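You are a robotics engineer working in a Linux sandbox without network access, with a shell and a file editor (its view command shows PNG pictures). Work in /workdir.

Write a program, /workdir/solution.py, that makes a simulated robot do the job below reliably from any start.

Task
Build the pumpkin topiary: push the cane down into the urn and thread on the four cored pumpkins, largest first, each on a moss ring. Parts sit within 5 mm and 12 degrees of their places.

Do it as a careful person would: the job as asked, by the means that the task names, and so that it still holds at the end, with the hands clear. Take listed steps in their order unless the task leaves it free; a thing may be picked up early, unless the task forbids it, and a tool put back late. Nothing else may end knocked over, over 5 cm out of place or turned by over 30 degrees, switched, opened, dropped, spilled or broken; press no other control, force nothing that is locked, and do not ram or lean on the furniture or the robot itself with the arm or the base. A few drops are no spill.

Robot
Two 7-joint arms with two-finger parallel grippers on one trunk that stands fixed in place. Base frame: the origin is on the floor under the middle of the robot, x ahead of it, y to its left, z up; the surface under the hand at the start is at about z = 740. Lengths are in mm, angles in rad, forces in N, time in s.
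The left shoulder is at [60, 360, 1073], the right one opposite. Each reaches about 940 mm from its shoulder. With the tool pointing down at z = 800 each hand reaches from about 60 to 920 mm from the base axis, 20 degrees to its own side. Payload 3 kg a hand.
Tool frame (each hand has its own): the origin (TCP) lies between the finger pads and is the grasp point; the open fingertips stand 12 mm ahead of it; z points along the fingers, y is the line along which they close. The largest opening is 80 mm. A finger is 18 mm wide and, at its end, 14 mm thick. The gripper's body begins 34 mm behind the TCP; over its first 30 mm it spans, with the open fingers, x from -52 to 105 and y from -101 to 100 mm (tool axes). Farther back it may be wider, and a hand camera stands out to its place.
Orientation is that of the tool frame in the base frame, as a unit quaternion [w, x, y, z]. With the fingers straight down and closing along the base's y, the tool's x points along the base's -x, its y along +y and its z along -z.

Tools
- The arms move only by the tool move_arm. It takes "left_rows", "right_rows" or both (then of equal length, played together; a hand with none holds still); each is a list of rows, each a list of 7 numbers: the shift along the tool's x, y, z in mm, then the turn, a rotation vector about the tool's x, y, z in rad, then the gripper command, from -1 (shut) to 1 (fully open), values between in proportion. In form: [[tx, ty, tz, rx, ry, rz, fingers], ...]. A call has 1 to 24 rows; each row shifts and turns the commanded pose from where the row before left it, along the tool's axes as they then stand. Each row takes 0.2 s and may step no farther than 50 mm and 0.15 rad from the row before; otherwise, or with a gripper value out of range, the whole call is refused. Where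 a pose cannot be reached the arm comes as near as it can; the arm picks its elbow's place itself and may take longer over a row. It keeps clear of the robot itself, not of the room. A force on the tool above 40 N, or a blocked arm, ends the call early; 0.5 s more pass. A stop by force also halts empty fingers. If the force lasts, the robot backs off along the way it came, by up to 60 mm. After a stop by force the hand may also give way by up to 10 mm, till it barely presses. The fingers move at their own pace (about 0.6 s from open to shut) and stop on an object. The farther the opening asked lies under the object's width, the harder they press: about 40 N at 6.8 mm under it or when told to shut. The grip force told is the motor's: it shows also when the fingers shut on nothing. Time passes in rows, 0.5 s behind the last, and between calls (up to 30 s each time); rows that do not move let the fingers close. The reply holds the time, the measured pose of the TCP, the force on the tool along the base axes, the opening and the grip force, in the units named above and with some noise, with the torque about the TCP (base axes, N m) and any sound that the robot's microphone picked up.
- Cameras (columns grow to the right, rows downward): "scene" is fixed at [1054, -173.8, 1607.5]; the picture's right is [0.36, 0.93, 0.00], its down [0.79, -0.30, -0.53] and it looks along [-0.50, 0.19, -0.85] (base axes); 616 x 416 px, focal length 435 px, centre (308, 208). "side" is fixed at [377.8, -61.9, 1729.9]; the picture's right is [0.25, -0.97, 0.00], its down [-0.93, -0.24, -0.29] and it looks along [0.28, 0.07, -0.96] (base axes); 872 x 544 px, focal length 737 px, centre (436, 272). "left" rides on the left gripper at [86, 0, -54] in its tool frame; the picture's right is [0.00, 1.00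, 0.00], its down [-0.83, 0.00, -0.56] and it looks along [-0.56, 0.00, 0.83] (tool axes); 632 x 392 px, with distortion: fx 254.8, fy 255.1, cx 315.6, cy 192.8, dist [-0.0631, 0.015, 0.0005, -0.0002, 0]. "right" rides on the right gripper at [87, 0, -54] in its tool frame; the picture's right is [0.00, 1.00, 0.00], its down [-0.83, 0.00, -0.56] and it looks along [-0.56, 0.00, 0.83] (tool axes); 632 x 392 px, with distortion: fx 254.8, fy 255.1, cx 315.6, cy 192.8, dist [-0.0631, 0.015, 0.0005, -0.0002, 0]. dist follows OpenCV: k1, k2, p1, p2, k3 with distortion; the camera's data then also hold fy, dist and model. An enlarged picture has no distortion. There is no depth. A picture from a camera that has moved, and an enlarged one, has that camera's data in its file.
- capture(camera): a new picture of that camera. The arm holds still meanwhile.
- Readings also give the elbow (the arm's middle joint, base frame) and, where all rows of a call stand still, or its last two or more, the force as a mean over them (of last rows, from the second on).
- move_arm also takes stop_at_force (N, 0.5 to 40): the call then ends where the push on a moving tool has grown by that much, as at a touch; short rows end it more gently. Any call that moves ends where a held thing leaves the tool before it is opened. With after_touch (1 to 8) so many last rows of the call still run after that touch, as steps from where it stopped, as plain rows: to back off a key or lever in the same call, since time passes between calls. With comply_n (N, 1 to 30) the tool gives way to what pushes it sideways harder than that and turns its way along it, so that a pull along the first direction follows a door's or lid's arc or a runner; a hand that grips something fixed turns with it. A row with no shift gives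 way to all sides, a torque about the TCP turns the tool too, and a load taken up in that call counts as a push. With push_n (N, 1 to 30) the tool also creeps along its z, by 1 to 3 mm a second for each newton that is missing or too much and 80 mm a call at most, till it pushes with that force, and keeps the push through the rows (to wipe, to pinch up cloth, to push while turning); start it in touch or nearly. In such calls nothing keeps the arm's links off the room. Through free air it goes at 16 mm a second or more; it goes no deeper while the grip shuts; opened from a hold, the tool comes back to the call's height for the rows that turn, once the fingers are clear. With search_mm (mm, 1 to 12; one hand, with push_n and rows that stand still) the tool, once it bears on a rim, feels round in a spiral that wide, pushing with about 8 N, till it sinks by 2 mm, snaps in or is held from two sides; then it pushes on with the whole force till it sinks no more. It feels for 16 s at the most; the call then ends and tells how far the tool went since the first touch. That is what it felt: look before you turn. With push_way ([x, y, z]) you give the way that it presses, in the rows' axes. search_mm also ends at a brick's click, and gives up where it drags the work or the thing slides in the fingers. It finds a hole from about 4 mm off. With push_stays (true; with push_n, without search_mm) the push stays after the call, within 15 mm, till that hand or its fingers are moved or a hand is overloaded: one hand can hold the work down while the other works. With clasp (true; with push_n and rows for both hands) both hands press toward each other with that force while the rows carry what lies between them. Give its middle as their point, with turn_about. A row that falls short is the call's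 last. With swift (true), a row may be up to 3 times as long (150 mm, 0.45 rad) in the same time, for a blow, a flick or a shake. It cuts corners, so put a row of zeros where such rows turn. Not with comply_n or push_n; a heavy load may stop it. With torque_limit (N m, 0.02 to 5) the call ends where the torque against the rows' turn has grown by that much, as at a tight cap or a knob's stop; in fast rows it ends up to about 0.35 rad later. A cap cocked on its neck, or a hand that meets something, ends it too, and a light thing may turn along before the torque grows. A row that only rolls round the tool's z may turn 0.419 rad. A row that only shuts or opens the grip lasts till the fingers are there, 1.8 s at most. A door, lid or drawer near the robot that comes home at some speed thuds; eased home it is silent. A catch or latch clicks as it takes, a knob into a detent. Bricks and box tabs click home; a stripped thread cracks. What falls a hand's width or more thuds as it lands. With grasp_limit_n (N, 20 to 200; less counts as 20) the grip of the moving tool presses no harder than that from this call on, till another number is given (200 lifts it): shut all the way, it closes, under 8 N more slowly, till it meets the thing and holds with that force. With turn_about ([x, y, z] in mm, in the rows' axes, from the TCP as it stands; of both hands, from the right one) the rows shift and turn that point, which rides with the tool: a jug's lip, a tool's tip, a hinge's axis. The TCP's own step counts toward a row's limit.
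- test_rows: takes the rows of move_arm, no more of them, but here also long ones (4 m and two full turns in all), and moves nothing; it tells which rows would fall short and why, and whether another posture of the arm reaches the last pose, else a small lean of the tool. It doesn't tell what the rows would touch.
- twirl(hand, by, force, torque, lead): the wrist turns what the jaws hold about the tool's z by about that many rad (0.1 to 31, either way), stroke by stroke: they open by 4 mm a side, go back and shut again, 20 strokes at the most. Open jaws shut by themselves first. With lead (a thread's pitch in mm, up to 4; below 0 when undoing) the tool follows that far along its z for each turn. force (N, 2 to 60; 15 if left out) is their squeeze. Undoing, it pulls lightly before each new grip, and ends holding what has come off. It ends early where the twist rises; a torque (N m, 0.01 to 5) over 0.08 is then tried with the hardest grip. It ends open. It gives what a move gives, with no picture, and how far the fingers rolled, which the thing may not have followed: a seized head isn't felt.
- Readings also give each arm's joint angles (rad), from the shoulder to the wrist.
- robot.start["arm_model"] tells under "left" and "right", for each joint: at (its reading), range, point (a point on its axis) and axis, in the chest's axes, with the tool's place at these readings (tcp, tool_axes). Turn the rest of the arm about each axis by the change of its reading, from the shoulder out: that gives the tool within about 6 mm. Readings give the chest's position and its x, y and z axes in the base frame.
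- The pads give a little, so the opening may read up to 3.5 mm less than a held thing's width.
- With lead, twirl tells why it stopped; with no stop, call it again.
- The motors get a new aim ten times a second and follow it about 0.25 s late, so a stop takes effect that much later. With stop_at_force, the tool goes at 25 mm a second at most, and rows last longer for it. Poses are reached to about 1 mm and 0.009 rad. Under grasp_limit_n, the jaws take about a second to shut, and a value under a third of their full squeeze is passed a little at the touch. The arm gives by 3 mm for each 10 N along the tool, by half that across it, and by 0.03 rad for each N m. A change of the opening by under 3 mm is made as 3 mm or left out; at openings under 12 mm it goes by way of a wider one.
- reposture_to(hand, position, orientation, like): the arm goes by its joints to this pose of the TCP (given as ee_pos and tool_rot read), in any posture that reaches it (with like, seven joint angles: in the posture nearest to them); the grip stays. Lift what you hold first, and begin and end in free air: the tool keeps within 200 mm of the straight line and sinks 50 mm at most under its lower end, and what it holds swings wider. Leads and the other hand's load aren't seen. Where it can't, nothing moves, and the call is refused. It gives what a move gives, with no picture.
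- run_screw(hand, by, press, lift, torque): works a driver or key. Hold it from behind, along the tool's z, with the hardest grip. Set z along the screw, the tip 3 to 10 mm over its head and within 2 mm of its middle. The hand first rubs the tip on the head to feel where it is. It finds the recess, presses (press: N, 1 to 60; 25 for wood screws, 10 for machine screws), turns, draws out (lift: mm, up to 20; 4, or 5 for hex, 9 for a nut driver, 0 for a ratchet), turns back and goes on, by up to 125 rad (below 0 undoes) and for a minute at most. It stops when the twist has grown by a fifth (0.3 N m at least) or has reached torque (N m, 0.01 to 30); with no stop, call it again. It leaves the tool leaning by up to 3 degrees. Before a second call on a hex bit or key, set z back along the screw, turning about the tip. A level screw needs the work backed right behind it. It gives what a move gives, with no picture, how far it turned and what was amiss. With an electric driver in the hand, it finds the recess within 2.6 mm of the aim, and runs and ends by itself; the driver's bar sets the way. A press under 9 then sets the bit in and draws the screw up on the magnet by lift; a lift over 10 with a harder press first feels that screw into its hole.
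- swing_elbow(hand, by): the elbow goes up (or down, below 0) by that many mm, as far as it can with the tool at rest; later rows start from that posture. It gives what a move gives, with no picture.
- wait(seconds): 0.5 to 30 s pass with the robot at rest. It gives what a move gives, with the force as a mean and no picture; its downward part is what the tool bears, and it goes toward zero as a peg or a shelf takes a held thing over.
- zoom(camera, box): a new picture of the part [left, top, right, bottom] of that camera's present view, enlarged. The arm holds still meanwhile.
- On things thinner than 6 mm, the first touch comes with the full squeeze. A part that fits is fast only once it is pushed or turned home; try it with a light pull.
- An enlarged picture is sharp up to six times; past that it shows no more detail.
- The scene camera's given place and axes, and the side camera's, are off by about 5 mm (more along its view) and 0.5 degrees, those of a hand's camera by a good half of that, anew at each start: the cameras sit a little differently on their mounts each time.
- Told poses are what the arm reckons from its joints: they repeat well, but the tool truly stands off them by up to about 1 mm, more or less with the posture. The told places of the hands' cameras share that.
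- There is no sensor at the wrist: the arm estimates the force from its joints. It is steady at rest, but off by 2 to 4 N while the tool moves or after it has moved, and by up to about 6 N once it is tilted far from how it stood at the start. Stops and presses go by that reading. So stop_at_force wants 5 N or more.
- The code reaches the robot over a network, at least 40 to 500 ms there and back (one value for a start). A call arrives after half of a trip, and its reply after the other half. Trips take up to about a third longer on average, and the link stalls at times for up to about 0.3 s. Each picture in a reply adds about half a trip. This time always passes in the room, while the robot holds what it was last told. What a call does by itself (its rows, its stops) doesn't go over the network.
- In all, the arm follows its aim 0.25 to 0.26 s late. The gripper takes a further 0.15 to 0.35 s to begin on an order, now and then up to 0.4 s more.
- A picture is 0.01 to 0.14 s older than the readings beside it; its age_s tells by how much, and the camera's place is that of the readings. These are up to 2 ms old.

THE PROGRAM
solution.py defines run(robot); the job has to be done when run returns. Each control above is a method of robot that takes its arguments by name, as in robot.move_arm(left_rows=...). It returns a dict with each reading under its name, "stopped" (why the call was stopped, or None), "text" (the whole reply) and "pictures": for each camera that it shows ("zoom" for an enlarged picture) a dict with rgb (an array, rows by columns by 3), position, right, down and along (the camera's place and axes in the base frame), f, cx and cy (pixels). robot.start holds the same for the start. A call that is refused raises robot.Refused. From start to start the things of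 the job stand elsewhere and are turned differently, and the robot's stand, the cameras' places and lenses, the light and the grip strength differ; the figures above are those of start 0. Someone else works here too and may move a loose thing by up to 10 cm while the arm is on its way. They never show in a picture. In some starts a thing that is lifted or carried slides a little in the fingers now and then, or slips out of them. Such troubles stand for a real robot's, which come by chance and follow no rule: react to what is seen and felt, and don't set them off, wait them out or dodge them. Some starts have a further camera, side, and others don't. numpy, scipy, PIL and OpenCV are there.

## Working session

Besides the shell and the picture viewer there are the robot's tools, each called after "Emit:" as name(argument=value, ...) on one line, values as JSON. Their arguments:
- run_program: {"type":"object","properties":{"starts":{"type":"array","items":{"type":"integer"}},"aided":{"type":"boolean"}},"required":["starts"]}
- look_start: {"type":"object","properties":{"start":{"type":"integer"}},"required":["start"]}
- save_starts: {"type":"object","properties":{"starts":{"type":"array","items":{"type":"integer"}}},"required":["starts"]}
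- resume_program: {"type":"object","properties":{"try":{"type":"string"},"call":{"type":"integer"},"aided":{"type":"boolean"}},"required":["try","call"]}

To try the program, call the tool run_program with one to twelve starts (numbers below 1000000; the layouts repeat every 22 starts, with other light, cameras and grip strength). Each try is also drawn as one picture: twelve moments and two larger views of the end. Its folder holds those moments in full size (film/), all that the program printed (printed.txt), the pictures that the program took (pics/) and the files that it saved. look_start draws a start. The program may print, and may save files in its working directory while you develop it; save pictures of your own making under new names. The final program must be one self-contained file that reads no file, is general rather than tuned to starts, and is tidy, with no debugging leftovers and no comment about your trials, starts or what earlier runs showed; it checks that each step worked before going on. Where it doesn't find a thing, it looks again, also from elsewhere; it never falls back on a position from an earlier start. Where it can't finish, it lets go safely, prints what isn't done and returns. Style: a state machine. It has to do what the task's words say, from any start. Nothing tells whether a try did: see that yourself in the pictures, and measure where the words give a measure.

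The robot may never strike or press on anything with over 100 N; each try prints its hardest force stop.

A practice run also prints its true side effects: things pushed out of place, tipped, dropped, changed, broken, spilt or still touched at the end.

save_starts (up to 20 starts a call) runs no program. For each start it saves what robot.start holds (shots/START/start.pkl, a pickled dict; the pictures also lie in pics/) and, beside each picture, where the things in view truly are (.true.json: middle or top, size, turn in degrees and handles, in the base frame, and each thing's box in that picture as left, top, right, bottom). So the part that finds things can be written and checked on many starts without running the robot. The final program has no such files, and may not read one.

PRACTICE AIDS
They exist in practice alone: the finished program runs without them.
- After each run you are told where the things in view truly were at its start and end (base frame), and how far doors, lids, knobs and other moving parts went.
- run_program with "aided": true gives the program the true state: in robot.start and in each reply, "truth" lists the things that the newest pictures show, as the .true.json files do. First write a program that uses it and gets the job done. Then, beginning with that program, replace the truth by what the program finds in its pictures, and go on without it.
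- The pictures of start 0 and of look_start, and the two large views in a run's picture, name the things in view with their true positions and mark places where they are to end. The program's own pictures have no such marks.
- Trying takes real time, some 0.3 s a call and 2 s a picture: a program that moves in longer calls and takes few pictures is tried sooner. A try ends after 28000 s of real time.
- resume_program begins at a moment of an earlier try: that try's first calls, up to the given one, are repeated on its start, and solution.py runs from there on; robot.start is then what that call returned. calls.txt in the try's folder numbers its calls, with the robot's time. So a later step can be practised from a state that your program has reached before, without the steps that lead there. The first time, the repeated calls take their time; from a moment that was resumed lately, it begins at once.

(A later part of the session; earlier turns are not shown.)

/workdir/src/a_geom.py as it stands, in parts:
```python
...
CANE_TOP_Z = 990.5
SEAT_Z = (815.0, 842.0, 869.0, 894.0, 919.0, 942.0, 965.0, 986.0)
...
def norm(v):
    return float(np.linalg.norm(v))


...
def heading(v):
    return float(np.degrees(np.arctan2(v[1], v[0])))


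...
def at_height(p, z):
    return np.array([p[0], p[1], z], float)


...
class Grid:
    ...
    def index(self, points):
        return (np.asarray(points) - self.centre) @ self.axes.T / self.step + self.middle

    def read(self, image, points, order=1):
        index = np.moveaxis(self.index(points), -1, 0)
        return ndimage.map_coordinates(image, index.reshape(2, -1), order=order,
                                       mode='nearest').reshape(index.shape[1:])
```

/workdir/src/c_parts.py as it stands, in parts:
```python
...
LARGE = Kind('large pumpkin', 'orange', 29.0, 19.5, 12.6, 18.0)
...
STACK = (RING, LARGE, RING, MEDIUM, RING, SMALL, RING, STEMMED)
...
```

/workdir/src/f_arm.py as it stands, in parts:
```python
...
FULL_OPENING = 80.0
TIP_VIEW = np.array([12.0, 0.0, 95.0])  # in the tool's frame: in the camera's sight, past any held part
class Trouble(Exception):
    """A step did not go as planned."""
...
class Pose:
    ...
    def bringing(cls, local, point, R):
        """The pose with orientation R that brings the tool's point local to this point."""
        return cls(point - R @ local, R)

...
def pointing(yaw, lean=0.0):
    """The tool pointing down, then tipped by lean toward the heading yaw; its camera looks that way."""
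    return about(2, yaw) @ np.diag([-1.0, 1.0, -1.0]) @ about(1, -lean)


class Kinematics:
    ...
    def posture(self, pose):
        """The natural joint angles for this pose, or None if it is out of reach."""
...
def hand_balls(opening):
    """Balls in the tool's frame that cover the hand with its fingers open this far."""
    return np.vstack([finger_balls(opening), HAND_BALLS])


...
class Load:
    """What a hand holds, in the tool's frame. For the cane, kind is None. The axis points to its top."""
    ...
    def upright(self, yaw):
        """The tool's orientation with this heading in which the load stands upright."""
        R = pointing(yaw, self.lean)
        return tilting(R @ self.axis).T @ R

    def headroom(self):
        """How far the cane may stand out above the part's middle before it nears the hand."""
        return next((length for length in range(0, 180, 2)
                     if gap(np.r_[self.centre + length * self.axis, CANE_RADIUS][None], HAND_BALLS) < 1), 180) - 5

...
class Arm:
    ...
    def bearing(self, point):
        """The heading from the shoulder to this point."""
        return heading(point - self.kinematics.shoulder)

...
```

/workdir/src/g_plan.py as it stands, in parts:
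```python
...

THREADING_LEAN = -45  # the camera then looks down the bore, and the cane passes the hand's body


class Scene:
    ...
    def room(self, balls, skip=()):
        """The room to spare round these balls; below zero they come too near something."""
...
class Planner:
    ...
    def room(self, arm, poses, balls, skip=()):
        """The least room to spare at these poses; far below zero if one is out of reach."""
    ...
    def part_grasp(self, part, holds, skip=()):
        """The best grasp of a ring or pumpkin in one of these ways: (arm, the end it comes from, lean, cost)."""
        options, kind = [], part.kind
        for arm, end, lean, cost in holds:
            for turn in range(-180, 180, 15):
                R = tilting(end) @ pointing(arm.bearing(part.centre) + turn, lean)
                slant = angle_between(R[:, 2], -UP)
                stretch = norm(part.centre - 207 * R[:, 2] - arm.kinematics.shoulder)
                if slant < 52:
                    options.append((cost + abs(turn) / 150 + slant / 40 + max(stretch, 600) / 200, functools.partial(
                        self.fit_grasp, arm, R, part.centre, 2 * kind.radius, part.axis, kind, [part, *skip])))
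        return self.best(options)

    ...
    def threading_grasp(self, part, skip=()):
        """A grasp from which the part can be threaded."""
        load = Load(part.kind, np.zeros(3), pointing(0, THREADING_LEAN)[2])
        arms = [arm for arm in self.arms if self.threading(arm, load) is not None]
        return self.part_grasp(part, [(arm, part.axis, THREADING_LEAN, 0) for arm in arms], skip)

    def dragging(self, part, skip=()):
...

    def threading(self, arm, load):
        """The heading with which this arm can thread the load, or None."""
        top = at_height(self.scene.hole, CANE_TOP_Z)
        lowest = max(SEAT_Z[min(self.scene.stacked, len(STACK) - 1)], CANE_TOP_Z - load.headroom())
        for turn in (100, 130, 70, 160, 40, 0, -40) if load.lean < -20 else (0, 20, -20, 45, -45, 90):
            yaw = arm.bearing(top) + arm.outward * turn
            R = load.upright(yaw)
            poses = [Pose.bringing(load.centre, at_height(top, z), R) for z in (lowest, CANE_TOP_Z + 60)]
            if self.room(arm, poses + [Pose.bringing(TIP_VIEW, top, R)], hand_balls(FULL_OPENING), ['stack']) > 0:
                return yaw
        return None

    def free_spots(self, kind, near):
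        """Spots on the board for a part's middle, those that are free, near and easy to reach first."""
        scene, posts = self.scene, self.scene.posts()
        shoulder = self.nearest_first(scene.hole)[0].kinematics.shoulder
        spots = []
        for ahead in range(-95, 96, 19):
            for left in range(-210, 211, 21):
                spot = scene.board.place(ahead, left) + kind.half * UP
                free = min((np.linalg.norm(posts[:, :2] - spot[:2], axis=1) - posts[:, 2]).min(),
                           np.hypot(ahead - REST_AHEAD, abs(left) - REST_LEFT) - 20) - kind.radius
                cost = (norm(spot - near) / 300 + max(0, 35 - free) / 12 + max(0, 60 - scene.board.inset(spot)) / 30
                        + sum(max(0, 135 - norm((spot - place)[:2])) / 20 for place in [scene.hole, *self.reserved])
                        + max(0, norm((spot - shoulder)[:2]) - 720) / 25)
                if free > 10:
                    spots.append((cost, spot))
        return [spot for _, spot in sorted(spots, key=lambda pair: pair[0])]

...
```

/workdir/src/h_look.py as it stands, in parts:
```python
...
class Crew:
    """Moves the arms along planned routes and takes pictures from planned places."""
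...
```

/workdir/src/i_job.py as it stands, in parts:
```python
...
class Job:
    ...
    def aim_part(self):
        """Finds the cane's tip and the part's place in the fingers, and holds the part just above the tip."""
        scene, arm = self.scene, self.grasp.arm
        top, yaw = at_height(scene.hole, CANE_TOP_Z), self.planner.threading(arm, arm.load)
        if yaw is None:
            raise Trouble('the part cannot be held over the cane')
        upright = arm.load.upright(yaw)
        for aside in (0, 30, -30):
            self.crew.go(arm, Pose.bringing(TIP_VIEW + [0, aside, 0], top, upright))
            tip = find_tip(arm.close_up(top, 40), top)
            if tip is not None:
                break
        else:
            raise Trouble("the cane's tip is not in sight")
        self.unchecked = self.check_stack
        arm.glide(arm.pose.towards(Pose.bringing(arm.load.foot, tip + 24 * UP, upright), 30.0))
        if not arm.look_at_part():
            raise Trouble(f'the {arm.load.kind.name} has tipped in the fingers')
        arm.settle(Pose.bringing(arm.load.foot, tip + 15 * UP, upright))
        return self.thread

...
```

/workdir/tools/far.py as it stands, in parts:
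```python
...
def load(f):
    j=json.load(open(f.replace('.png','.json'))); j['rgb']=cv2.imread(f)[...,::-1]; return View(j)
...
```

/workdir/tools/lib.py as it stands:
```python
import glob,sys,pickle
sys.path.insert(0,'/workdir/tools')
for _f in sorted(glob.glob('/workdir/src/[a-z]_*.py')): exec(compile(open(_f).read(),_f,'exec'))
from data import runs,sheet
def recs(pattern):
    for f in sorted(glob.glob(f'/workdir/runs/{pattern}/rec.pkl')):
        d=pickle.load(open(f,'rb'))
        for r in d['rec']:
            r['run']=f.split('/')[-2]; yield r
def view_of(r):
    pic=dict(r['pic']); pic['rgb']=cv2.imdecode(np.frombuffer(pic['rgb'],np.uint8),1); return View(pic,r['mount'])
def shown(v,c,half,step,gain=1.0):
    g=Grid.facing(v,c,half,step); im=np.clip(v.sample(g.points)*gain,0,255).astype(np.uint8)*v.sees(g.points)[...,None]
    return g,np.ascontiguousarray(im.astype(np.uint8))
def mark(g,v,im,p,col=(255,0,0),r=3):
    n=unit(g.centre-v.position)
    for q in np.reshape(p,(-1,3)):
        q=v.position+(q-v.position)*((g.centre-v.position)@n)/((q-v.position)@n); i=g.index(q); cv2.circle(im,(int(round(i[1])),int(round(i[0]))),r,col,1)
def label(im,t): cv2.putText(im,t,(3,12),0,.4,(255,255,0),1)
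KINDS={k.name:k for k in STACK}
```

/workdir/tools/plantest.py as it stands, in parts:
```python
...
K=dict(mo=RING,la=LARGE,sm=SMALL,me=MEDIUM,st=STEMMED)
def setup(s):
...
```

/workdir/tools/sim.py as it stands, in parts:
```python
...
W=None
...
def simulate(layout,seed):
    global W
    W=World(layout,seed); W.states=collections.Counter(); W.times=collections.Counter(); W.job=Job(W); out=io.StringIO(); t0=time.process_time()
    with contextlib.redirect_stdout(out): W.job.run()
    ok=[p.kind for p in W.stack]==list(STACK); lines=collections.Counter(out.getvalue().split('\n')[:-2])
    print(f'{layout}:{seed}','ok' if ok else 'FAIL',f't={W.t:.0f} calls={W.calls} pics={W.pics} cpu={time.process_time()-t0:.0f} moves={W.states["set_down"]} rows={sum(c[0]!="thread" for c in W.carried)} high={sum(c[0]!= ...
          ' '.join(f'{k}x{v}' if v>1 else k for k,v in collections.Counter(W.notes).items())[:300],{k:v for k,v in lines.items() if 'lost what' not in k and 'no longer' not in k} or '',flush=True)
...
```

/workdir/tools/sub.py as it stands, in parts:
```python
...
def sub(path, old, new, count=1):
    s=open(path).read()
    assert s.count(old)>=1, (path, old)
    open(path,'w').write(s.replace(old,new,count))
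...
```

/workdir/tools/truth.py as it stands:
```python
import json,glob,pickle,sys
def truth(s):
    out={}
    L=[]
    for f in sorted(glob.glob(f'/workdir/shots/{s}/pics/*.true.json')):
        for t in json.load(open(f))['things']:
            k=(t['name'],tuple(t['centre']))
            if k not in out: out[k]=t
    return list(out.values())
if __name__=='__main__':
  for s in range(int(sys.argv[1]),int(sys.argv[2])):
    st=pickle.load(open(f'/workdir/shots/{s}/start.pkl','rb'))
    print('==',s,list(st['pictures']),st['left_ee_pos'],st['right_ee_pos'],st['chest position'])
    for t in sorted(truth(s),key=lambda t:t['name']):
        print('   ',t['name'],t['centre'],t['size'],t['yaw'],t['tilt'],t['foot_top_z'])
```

```bash
cd /workdir && cat > tools/simcarry.py <<'E'
import sys; _A=sys.argv[1:]; sys.argv=sys.argv[:1]; __name__='x'
exec(open('/workdir/tools/sim.py').read())
_go=Crew.go
def go(self,arm,goal):
    if not(arm.load and W.state=='aim_part'): return _go(self,arm,goal)
    n=len(W.carried); p=arm.pose; q=arm.joints; _go(self,arm,goal); c=np.array([x[1] for x in W.carried[n:]])
    y=lambda P:(heading(-P.R[:,0])-arm.bearing(P.p)+180)%360-180
    print(' ',arm.side[0],arm.load.kind.name[:2],'from',(p.p-W.S.hole)[:2],'turn %.0f -> %.0f'%(y(p),y(goal)),'dq',np.degrees(arm.joints-q),'rows',len(c),'high',(c>190).sum(),'top %.0f'%c.max(),file=sys.stderr)
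Crew.go=go
for a in _A: simulate(*map(int,(a+':0').split(':')[:2]))
E
python3 tools/simcarry.py 3 13 19 2 2>&1 | cut -c1-150
```

```text
  l mo from [ 38. 130.] turn 120 -> 94 dq [  0. -11.  -1. -12. -18.  34.   4.] rows 17 high 4 top 288
  l la from [-202. -312.] turn 150 -> 94 dq [-29.  -3. -21. -31. -40.  70.   9.] rows 21 high 18 top 296
  l mo from [ -47. -157.] turn -132 -> 94 dq [-33.  -9.   0. -19. 119.  45. 139.] rows 57 high 53 top 300
  l me from [-152.   57.] turn -85 -> 94 dq [-23.   4.  -4. -38.  97.  18. 111.] rows 44 high 41 top 296
  l mo from [ -20. -243.] turn -148 -> 94 dq [-35. -18.  -3. -11.  94.  81. 173.] rows 69 high 65 top 301
  l sm from [-88. 129.] turn -132 -> 94 dq [-18.   6.   8. -44. 131.  50. 121.] rows 47 high 43 top 296
  l mo from [-178. -224.] turn -148 -> 94 dq [-33.   2.  -4. -37. 144.  49. 130.] rows 53 high 49 top 288
  l st from [-156. -164.] turn -116 -> 94 dq [-33.   0.  -7. -34. 118.  26. 124.] rows 51 high 47 top 303
3:0 ok t=690 calls=263 pics=109 cpu=9 moves=2 rows=479 high=352 out=0 cal10x2 weak2x2 
  r mo from [-122.  -74.] turn -116 -> -94 dq [ -2.  11.  -6. -51. -25.  40.  25.] rows 19 high 4 top 288
  r la from [ -24. -153.] turn -150 -> -94 dq [ -3.   6.  -7. -41. -45.  64.  10.] rows 23 high 5 top 296
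  r mo from [ -80. -161.] turn -42 -> -94 dq [  1. -20.   2.   9.  21. -20.  44.] rows 19 high 4 top 288
  r me from [-154.  221.] turn 150 -> -94 dq [-36.   3.   2. -36. 136.  61. 141.] rows 52 high 49 top 296
  r mo from [-181. -130.] turn -90 -> -94 dq [  4.  15.  -1. -55.  -8.  24.  34.] rows 20 high 4 top 288
  r sm from [-171.  116.] turn 164 -> -94 dq [-28.  10.  -6. -46. 187.  79. 105.] rows 60 high 57 top 292
  r mo from [-147.   98.] turn 148 -> -94 dq [-35.   9.   7. -48. 148.  67. 124.] rows 51 high 47 top 288
  r st from [-62. 170.] turn 148 -> -94 dq [-41.  -8.   5. -32.  98.  88. 171.] rows 69 high 65 top 303
13:0 ok t=657 calls=260 pics=108 cpu=7 moves=2 rows=437 high=267 out=0 cal10x2 weak2 
  r mo from [-157. -146.] turn 105 -> -94 dq [-29.  14.   4. -57. 115.  44. 113.] rows 42 high 26 top 288
  r la from [ -28. -233.] turn -148 -> -94 dq [  5.   6.  -6. -42. -55.  59.  20.] rows 26 high 4 top 292
  l mo from [-165.  175.] turn -90 -> 95 dq [-34.  22.  10. -70.  96.  36. 122.] rows 53 high 4 top 288
  r me from [ -85. -168.] turn -116 -> -94 dq [  3.   8.  -3. -46. -27.  37.  24.] rows 19 high 5 top 296
  r mo from [-128. -174.] turn 85 -> -94 dq [-20.   6.   0. -43.  96.  25. 111.] rows 42 high 25 top 288
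  l sm from [-53. 208.] turn -132 -> 95 dq [-10.  19.  13. -63. 119.  47. 134.] rows 51 high 47 top 296
  l mo from [ 14. 233.] turn -148 -> 95 dq [-11.  14.  26. -52. 120.  60. 144.] rows 57 high 4 top 288
  r st from [-134.   -1.] turn 116 -> -94 dq [-37.   6.   1. -46. 119.  56. 122.] rows 53 high 49 top 301
19:0 ok t=602 calls=242 pics=101 cpu=6 moves=0 rows=407 high=196 out=0 cal10x2 
  l mo from [ -2. 154.] turn 132 -> 126 dq [  7. -16.  -5.  -6. -19.  20.  23.] rows 16 high 4 top 288
  r la from [ -86. -162.] turn -116 -> -94 dq [  3.   7.  -3. -45. -27.  36.  24.] rows 18 high 5 top 296
  l mo from [-34. 182.] turn 86 -> 126 dq [ 11. -22.  -1.   9.   8. -20.  37.] rows 18 high 4 top 288
  r me from [ -83. -188.] turn -100 -> -94 dq [  9.   4.  -0. -39. -16.  28.  26.] rows 18 high 5 top 296
  l mo from [-110.  164.] turn -116 -> 126 dq [-31.  -8.  22. -26. 113.  20. 142.] rows 59 high 4 top 288
  l sm from [-102.  156.] turn -120 -> 126 dq [-23.  -4.  15. -24. 121.  15. 142.] rows 59 high 5 top 296
  r mo from [-139. -237.] turn -90 -> -94 dq [ 13.  10.   2. -47. -11.  21.  33.] rows 19 high 4 top 288
  l st from [ 71. 126.] turn 132 -> 126 dq [ -4. -27.   6.  15.  -2.  15.   7.] rows 16 high 4 top 292
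2:0 ok t=666 calls=271 pics=109 cpu=8 moves=2 rows=376 high=67 out=7 cal10x2 weak2x2 
```

```bash
cd /workdir && cat > /tmp/t.py <<'E'
import sys; sys.argv=['x']; __name__='d'
exec(open('/workdir/tools/plantest.py').read())
turns=list(range(-170,171,20)); print('          ',' '.join(f'{t:4d}' for t in turns))
for l in range(22):
    S,P,arms=setup(l); S.lying=None; S.standing=True; S.stacked=1
    load=Load(LARGE,np.array([0,0,2.]),pointing(0,THREADING_LEAN)[2]); top=at_height(S.hole,CANE_TOP_Z)
    for arm in arms:
        out=[]
        for turn in turns:
            R=load.upright(arm.bearing(top)+arm.outward*turn); lowest=max(SEAT_Z[1],CANE_TOP_Z-load.headroom())
            poses=[Pose.bringing(load.centre,at_height(top,z),R) for z in(lowest,CANE_TOP_Z+60)]+[Pose.bringing(TIP_VIEW,top,R)]
            r=P.room(arm,poses,hand_balls(80),['stack'])
            if r>0:
                q=np.array([arm.kinematics.posture(p) for p in poses]); K=arm.kinematics; m=np.minimum(q-K.low,K.high-q).min(); out.append(f'{m:4.1f}')
            else: out.append('   .')
        print(f'{l:2d} {arm.side[0]} {norm((top-arm.kinematics.shoulder)[:2]):4.0f} ',' '.join(out))
E
python3 /tmp/t.py
```

```text
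           -170 -150 -130 -110  -90  -70  -50  -30  -10   10   30   50   70   90  110  130  150  170
 0 l  745   0.3  0.5  0.9    .  0.1    .    .    .    .    .    .    .    .  0.1  0.5  0.3    .    .
 0 r  719   0.2  0.5  0.9  0.8  0.4    .    .    .    .    .    .    .    .  0.4  0.5  0.3  0.1    .Traceback (most recent call last):
  File "/tmp/t.py", line 5, in <module>
    S,P,arms=setup(l); S.lying=None; S.standing=True; S.stacked=1
             ~~~~~^^^
  File "<string>", line 15, in setup
TypeError: argument of type 'Kinematics' is not iterable
```

```bash
cd /workdir && sed -i 's/K=arm.kinematics; m=np.minimum(q-K.low,K.high-q)/N=arm.kinematics; m=np.minimum(q-N.low,N.high-q)/' /tmp/t.py && python3 /tmp/t.py
```

```text
           -170 -150 -130 -110  -90  -70  -50  -30  -10   10   30   50   70   90  110  130  150  170
 0 l  745   0.3  0.5  0.9    .  0.1    .    .    .    .    .    .    .    .  0.1  0.5  0.3    .    .
 0 r  719   0.2  0.5  0.9  0.8  0.4    .    .    .    .    .    .    .    .  0.4  0.5  0.3  0.1    .
 1 l  878   0.4  0.3    .    .    .    .    .    .    .    .    .    .    .    .    .    .    .    .
 1 r  789   0.4  0.6  0.7  0.4    .    .    .    .    .    .    .    .    .    .  0.4  0.2    .    .
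 2 l  805   0.4  0.6  0.6    .    .    .    .    .    .    .    .    .    .    .  0.3  0.2    .    .
 2 r  740   0.2  0.5  0.9  0.7  0.2    .    .    .    .    .    .    .    .  0.2  0.5  0.3  0.0    .
 3 l  743   0.2  0.5  0.9  0.7  0.1    .    .    .    .    .    .    .    .  0.1  0.5  0.3  0.0    .
 3 r  903   0.2  0.0    .    .    .    .    .    .    .    .    .    .    .    .    .    .    .    .
 4 l  804   0.4  0.6  0.6  0.3    .    .    .    .    .    .    .    .    .    .  0.3  0.2    .    .
 4 r  752   0.3  0.5  0.9  0.6  0.0    .    .    .    .    .    .    .    .  0.0  0.5  0.3    .    .
 5 l  722   0.2  0.5  0.9  0.8  0.3    .    .    .    .    .    .    .    .  0.3  0.5  0.3  0.1    .
 5 r  737   0.2  0.5  0.9    .  0.2    .    .    .    .    .    .    .    .  0.2  0.5  0.3  0.0    .
 6 l  765   0.3  0.6  0.8  0.6    .    .    .    .    .    .    .    .    .    .  0.4  0.3    .    .
 6 r  802   0.4  0.6  0.6  0.3    .    .    .    .    .    .    .    .    .    .  0.3  0.2    .    .
 7 l  768   0.3  0.6    .    .    .    .    .    .    .    .    .    .    .    .  0.4  0.2    .    .
 7 r  708   0.2  0.5  0.9  0.9  0.4    .    .    .    .    .    .    .    .  0.4  0.5  0.4  0.1    .
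 8 l  779   0.3  0.6  0.8  0.5    .    .    .    .    .    .    .    .    .    .  0.4  0.2    .    .
 8 r  839   0.5  0.6  0.4    .    .    .    .    .    .    .    .    .    .    .    .  0.1    .    .
 9 l  705   0.2  0.5  0.9  0.9  0.5    .    .    .    .    .    .    .    .  0.5  0.6  0.4  0.1    .
 9 r  789   0.4  0.6    .    .    .    .    .    .    .    .    .    .    .    .  0.4  0.2    .    .
10 l  731   0.2  0.5  0.9  0.8  0.3    .    .    .    .    .    .    .    .  0.3  0.5  0.3  0.0    .
10 r  815   0.4  0.7  0.6    .    .    .    .    .    .    .    .    .    .    .  0.2  0.1    .    .
11 l  719   0.2  0.5  0.9  0.8  0.4    .    .    .    .    .    .    .    .  0.4  0.5  0.3  0.1    .
11 r  810   0.4  0.6    .    .    .    .    .    .    .    .    .    .    .    .  0.2  0.2    .    .
12 l  791   0.4  0.6  0.7  0.4    .    .    .    .    .    .    .    .    .    .  0.4  0.2    .    .
12 r  773   0.3  0.6  0.8  0.5    .    .    .    .    .    .    .    .    .    .  0.4  0.2    .    .
13 l  883   0.4  0.3    .    .    .    .    .    .    .    .    .    .    .    .    .    .    .    .
13 r  766   0.3  0.6  0.8  0.6    .    .    .    .    .    .    .    .    .    .  0.4  0.2    .    .
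14 l  731   0.2  0.5  0.9  0.8  0.3    .    .    .    .    .    .    .    .  0.3  0.5  0.3  0.0    .
14 r  833   0.5  0.6    .    .    .    .    .    .    .    .    .    .    .    .    .  0.1    .    .
15 l  733   0.2  0.5  0.9  0.7  0.2    .    .    .    .    .    .    .    .  0.2  0.5  0.3  0.0    .
15 r  831   0.5  0.6    .    .    .    .    .    .    .    .    .    .    .    .    .  0.1    .    .
16 l  754   0.3  0.5  0.9  0.6    .    .    .    .    .    .    .    .    .    .  0.5  0.3    .    .
16 r  736   0.2  0.5  0.9  0.7  0.2    .    .    .    .    .    .    .    .  0.2  0.5  0.3  0.0    .
17 l  703   0.2  0.4  0.9  0.9  0.5    .    .    .    .    .    .    .    .  0.5  0.6  0.4  0.1    .
17 r  853   0.5  0.5    .    .    .    .    .    .    .    .    .    .    .    .    .  0.1    .    .
18 l  868   0.5  0.4    .    .    .    .    .    .    .    .    .    .    .    .    .  0.0    .    .
18 r  731   0.2  0.5  0.9  0.8  0.3    .    .    .    .    .    .    .    .  0.3  0.5  0.3  0.0    .
19 l  790   0.4  0.6  0.7  0.4    .    .    .    .    .    .    .    .    .    .  0.4  0.2    .    .
19 r  743   0.2  0.5  0.9  0.7  0.2    .    .    .    .    .    .    .    .  0.2  0.5  0.3  0.0    .
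20 l  776   0.3  0.6    .    .    .    .    .    .    .    .    .    .    .    .  0.4  0.2    .    .
20 r  686   0.1  0.4  0.9  1.0  0.6    .    .    .    .    .    .    .    .  0.6  0.6  0.4  0.2    .
21 l  846   0.5  0.6  0.3    .    .    .    .    .    .    .    .    .    .    .    .  0.1    .    .
21 r  788   0.3  0.6  0.7  0.4    .    .    .    .    .    .    .    .    .    .  0.4  0.2    .    .
```

```bash
cd /workdir && cat > /tmp/e.py <<'E'
exec(open('/workdir/tools/sub.py').read())
G='src/g_plan.py'; J='src/i_job.py'
sub(G,'''THREADING_LEAN = -45  # the camera then looks down the bore, and the cane passes the hand's body
''','''THREADING_LEAN = -45  # the camera then looks down the bore, and the cane passes the hand's body
THREADING_TURNS = ((-130, -150, -110, -80, -40), (110, 130, 90, 150, 60, 20))  # inward and outward, the best first
''')
sub(G,'''        """The best grasp of a ring or pumpkin in one of these ways: (arm, the end it comes from, lean, cost)."""
        options, kind = [], part.kind
        for arm, end, lean, cost in holds:
            for turn in range(-180, 180, 15):
''','''        """The best grasp of a ring or pumpkin in one of these ways.

        A way is (arm, the end it comes from, lean, the turn from the arm's bearing that suits best, cost).
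        """
        options, kind = [], part.kind
        for arm, end, lean, wanted, cost in holds:
            for turn in arm.outward * np.arange(-195, 165, 15):
''')
sub(G,'''                    options.append((cost + abs(turn) / 150 + slant / 40 + max(stretch, 600) / 200, functools.partial(
                        self.fit_grasp, arm, R, part.centre, 2 * kind.radius, part.axis, kind, [part, *skip])))
''','''                    make = functools.partial(
                        self.fit_grasp, arm, R, part.centre, 2 * kind.radius, part.axis, kind, [part, *skip])
                    options.append((cost + abs(turn - wanted) / 150 + slant / 40 + max(stretch, 600) / 200, make))
''')
sub(G,"holds = [(arm, end, lean, cost + abs(lean) / 30)","holds = [(arm, end, lean, 0, cost + abs(lean) / 30)")
sub(G,'''        load = Load(part.kind, np.zeros(3), pointing(0, THREADING_LEAN)[2])
        arms = [arm for arm in self.arms if self.threading(arm, load) is not None]
        return self.part_grasp(part, [(arm, part.axis, THREADING_LEAN, 0) for arm in arms], skip)
''','''        load = Load(part.kind, np.array([0.0, 0.0, -15.0]), pointing(0, THREADING_LEAN)[2])  # leaves reach to spare
        holds = [(arm, part.axis, THREADING_LEAN, turn, 0) for arm in self.arms for turn in self.threading(arm, load)]
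        return self.part_grasp(part, holds, skip)
''')
s=open(G).read(); a=s.index('    def threading(self, arm, load):'); b=s.index('    def free_spots(')
open(G,'w').write(s[:a]+'''    def threading(self, arm, load):
        """The turns from its bearing with which this arm can thread the load, at most one to either side."""
        top = at_height(self.scene.hole, CANE_TOP_Z)
        lowest = max(SEAT_Z[min(self.scene.stacked, len(STACK) - 1)], CANE_TOP_Z - load.headroom())

        def works(turn):
            R = load.upright(arm.bearing(top) + turn)
            poses = [Pose.bringing(load.centre, at_height(top, z), R) for z in (lowest, CANE_TOP_Z + 60)]
            return self.room(arm, poses + [Pose.bringing(TIP_VIEW, top, R)], hand_balls(FULL_OPENING), ['stack']) > 0

        sides = (filter(works, arm.outward * np.array(turns)) for turns in THREADING_TURNS)
        return [turn for side in sides for turn in itertools.islice(side, 1)]

'''+s[b:])
sub(J,'''        top, yaw = at_height(scene.hole, CANE_TOP_Z), self.planner.threading(arm, arm.load)
        if yaw is None:
            raise Trouble('the part cannot be held over the cane')
        upright = arm.load.upright(yaw)
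''','''        top = at_height(scene.hole, CANE_TOP_Z)
        poses = [Pose.bringing(TIP_VIEW, top, arm.load.upright(arm.bearing(top) + turn))
                 for turn in self.planner.threading(arm, arm.load)]
        if not poses:
            raise Trouble('the part cannot be held over the cane')
        upright = min(poses, key=lambda pose: norm(arm.kinematics.posture(pose) - arm.joints)).R
''')
E
python3 /tmp/e.py; grep -n "part_grasp\|threading(" src/*.py tools/sim*.py tools/devhook.py | cut -c1-140; bash tools/simall.sh 0 > /tmp/new2.txt; sed -i 's/for z in (840, 900) if arm.load\]/for z in (840, 900) if 0]/' src/g_plan.py;  bash tools/simall.sh 0 > /tmp/new3.txt; sed -i 's/for z in (840, 900) if 0\]/for z in (840, 900) if arm.load]/' src/g_plan.py
cat > tools/simsum.py <<'E'
import re,sys,collections
for f in sys.argv[1:]:
    s=open(f).read(); print(f,'ok',s.count(' ok '),'FAIL',s.count('FAIL'),{k:round(sum(map(float,re.findall(k+r'=([\d.]+)',s)))) for k in('t','calls','moves','rows','high','out','risk')},'detours',s.count('detour'),'short',s.count('SHORT'),'troubles',s.count('{'))
E
python3 tools/simsum.py /tmp/old.txt /tmp/new.txt /tmp/new2.txt /tmp/new3.txt;  paste <(cut -c1-75 /tmp/new3.txt) <(cut -c1-190 /tmp/new2.txt)
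```

```text
src/g_plan.py:243:    def part_grasp(self, part, holds, skip=()):
src/g_plan.py:266:        return self.part_grasp(part, holds, skip)
src/g_plan.py:271:        holds = [(arm, part.axis, THREADING_LEAN, turn, 0) for arm in self.arms for turn in self.threading(arm, load)]
src/g_plan.py:272:        return self.part_grasp(part, holds, skip)
src/g_plan.py:298:    def threading(self, arm, load):
src/i_job.py:415:                 for turn in self.planner.threading(arm, arm.load)]
/tmp/old.txt ok 22 FAIL 0 {'t': 14076, 'calls': 5784, 'moves': 36, 'rows': 7082, 'high': 3902, 'out': 15, 'risk': 0} detours 9 short 0 troubles 0
/tmp/new.txt ok 22 FAIL 0 {'t': 14407, 'calls': 5823, 'moves': 36, 'rows': 8556, 'high': 3292, 'out': 12, 'risk': 0} detours 12 short 0 troubles 0
/tmp/new2.txt ok 22 FAIL 0 {'t': 14232, 'calls': 5766, 'moves': 35, 'rows': 6083, 'high': 1825, 'out': 13, 'risk': 0} detours 5 short 0 troubles 0
/tmp/new3.txt ok 22 FAIL 0 {'t': 13949, 'calls': 5766, 'moves': 35, 'rows': 4681, 'high': 1983, 'out': 12, 'risk': 0} detours 5 short 0 troubles 0
0:0 ok t=637 calls=263 pics=108 cpu=18 moves=2 rows=214 high=91 out=0 cal10	0:0 ok t=645 calls=262 pics=108 cpu=15 moves=2 rows=263 high=86 out=0 cal10x2 weak2 
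2:0 ok t=651 calls=275 pics=109 cpu=11 moves=2 rows=224 high=71 out=7 cal10	2:0 ok t=665 calls=275 pics=109 cpu=13 moves=2 rows=298 high=67 out=7 cal10x2 weak2x2 
4:0 ok t=619 calls=260 pics=105 cpu=8 moves=1 rows=185 high=92 out=0 cal10x	4:0 ok t=639 calls=262 pics=105 cpu=14 moves=1 rows=247 high=87 out=0 cal10x2 weak2 
6:0 ok t=648 calls=269 pics=109 cpu=12 moves=2 rows=241 high=103 out=0 cal1	6:0 ok t=661 calls=269 pics=109 cpu=16 moves=2 rows=306 high=98 out=0 cal10x2 weak2x2 
8:0 ok t=642 calls=271 pics=113 cpu=11 moves=3 rows=217 high=73 out=0 cal10	8:0 ok t=665 calls=274 pics=113 cpu=14 moves=3 rows=307 high=67 out=0 cal10x2 weak2x3 
10:0 ok t=614 calls=249 pics=108 cpu=8 moves=1 rows=200 high=98 out=0 cal10	10:0 ok t=622 calls=249 pics=108 cpu=11 moves=1 rows=238 high=94 out=0 cal10x2 weak4 
12:0 ok t=588 calls=245 pics=101 cpu=8 moves=0 rows=157 high=85 out=0 cal10	12:0 ok t=601 calls=245 pics=101 cpu=11 moves=0 rows=222 high=76 out=0 cal10x2 
14:0 ok t=609 calls=250 pics=105 cpu=8 moves=1 rows=204 high=117 out=0 cal1	14:0 ok t=616 calls=247 pics=105 cpu=11 moves=1 rows=254 high=109 out=0 cal10x2 weak2 
16:0 ok t=668 calls=276 pics=107 cpu=10 moves=2 rows=253 high=86 out=0 cal1	16:0 ok t=679 calls=276 pics=107 cpu=23 moves=2 rows=312 high=79 out=0 cal10x2 
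18:0 ok t=753 calls=315 pics=117 cpu=10 moves=4 rows=392 high=73 out=5 cal1	18:0 ok t=771 calls=315 pics=117 cpu=12 moves=4 rows=484 high=66 out=5 cal10x2 weak2x3 
20:0 ok t=689 calls=292 pics=112 cpu=9 moves=3 rows=250 high=93 out=0 cal10	20:0 ok t=701 calls=291 pics=112 cpu=15 moves=3 rows=314 high=88 out=1 cal10x2 weak2x2 
1:0 ok t=668 calls=273 pics=109 cpu=13 moves=2 rows=221 high=84 out=0 cal10	1:0 ok t=683 calls=273 pics=109 cpu=16 moves=2 rows=298 high=66 out=0 cal10x2 weak2x2 
3:0 ok t=614 calls=249 pics=109 cpu=10 moves=2 rows=206 high=89 out=0 cal10	3:0 ok t=626 calls=250 pics=109 cpu=13 moves=2 rows=258 high=85 out=0 cal10x2 weak2x2 
5:0 ok t=592 calls=247 pics=105 cpu=9 moves=1 rows=222 high=138 out=0 cal10	5:0 ok t=597 calls=247 pics=105 cpu=10 moves=1 rows=247 high=130 out=0 cal10x2 weak2 detour:approach_part:True 
7:0 ok t=713 calls=292 pics=112 cpu=15 moves=3 rows=262 high=113 out=0 cal1	7:0 ok t=725 calls=292 pics=112 cpu=22 moves=3 rows=323 high=108 out=0 cal10x2 weak2x2 detour:set_down:True detour:examine:True 
9:0 ok t=621 calls=258 pics=108 cpu=19 moves=2 rows=198 high=77 out=0 cal10	9:0 ok t=636 calls=257 pics=108 cpu=21 moves=2 rows=277 high=67 out=0 cal10x2 weak2 
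11:0 ok t=654 calls=264 pics=109 cpu=9 moves=2 rows=215 high=95 out=0 cal10	11:0 ok t=660 calls=261 pics=109 cpu=12 moves=2 rows=284 high=88 out=0 cal10x2 weak2x2 
13:0 ok t=637 calls=256 pics=105 cpu=7 moves=1 rows=181 high=76 out=0 cal10	13:0 ok t=655 calls=258 pics=105 cpu=10 moves=1 rows=263 high=66 out=0 cal10x2 weak2 
15:0 ok t=610 calls=251 pics=106 cpu=9 moves=1 rows=183 high=79 out=0 cal10	15:0 ok t=623 calls=251 pics=106 cpu=14 moves=1 rows=248 high=73 out=0 cal10x2 
17:0 ok t=554 calls=230 pics=101 cpu=6 moves=0 rows=152 high=85 out=0 cal10	17:0 ok t=565 calls=231 pics=101 cpu=10 moves=0 rows=202 high=82 out=0 cal10x2 detour:aim_cane:True detour:check_stack:Truex2 
19:0 ok t=572 calls=238 pics=101 cpu=5 moves=0 rows=157 high=89 out=0 cal10	19:0 ok t=584 calls=238 pics=101 cpu=7 moves=0 rows=213 high=76 out=0 cal10x2 
21:0 ok t=584 calls=243 pics=101 cpu=5 moves=0 rows=147 high=76 out=0 cal10	21:0 ok t=600 calls=243 pics=101 cpu=7 moves=0 rows=225 high=67 out=0 cal10x2 
```

```bash
cd /workdir && wc -l src/*.py
```

```text
   158 src/a_geom.py
    85 src/b_vision.py
   249 src/c_parts.py
   139 src/d_survey.py
   103 src/e_cane.py
   336 src/f_arm.py
   404 src/g_plan.py
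   169 src/h_look.py
   516 src/i_job.py
  2159 total
```

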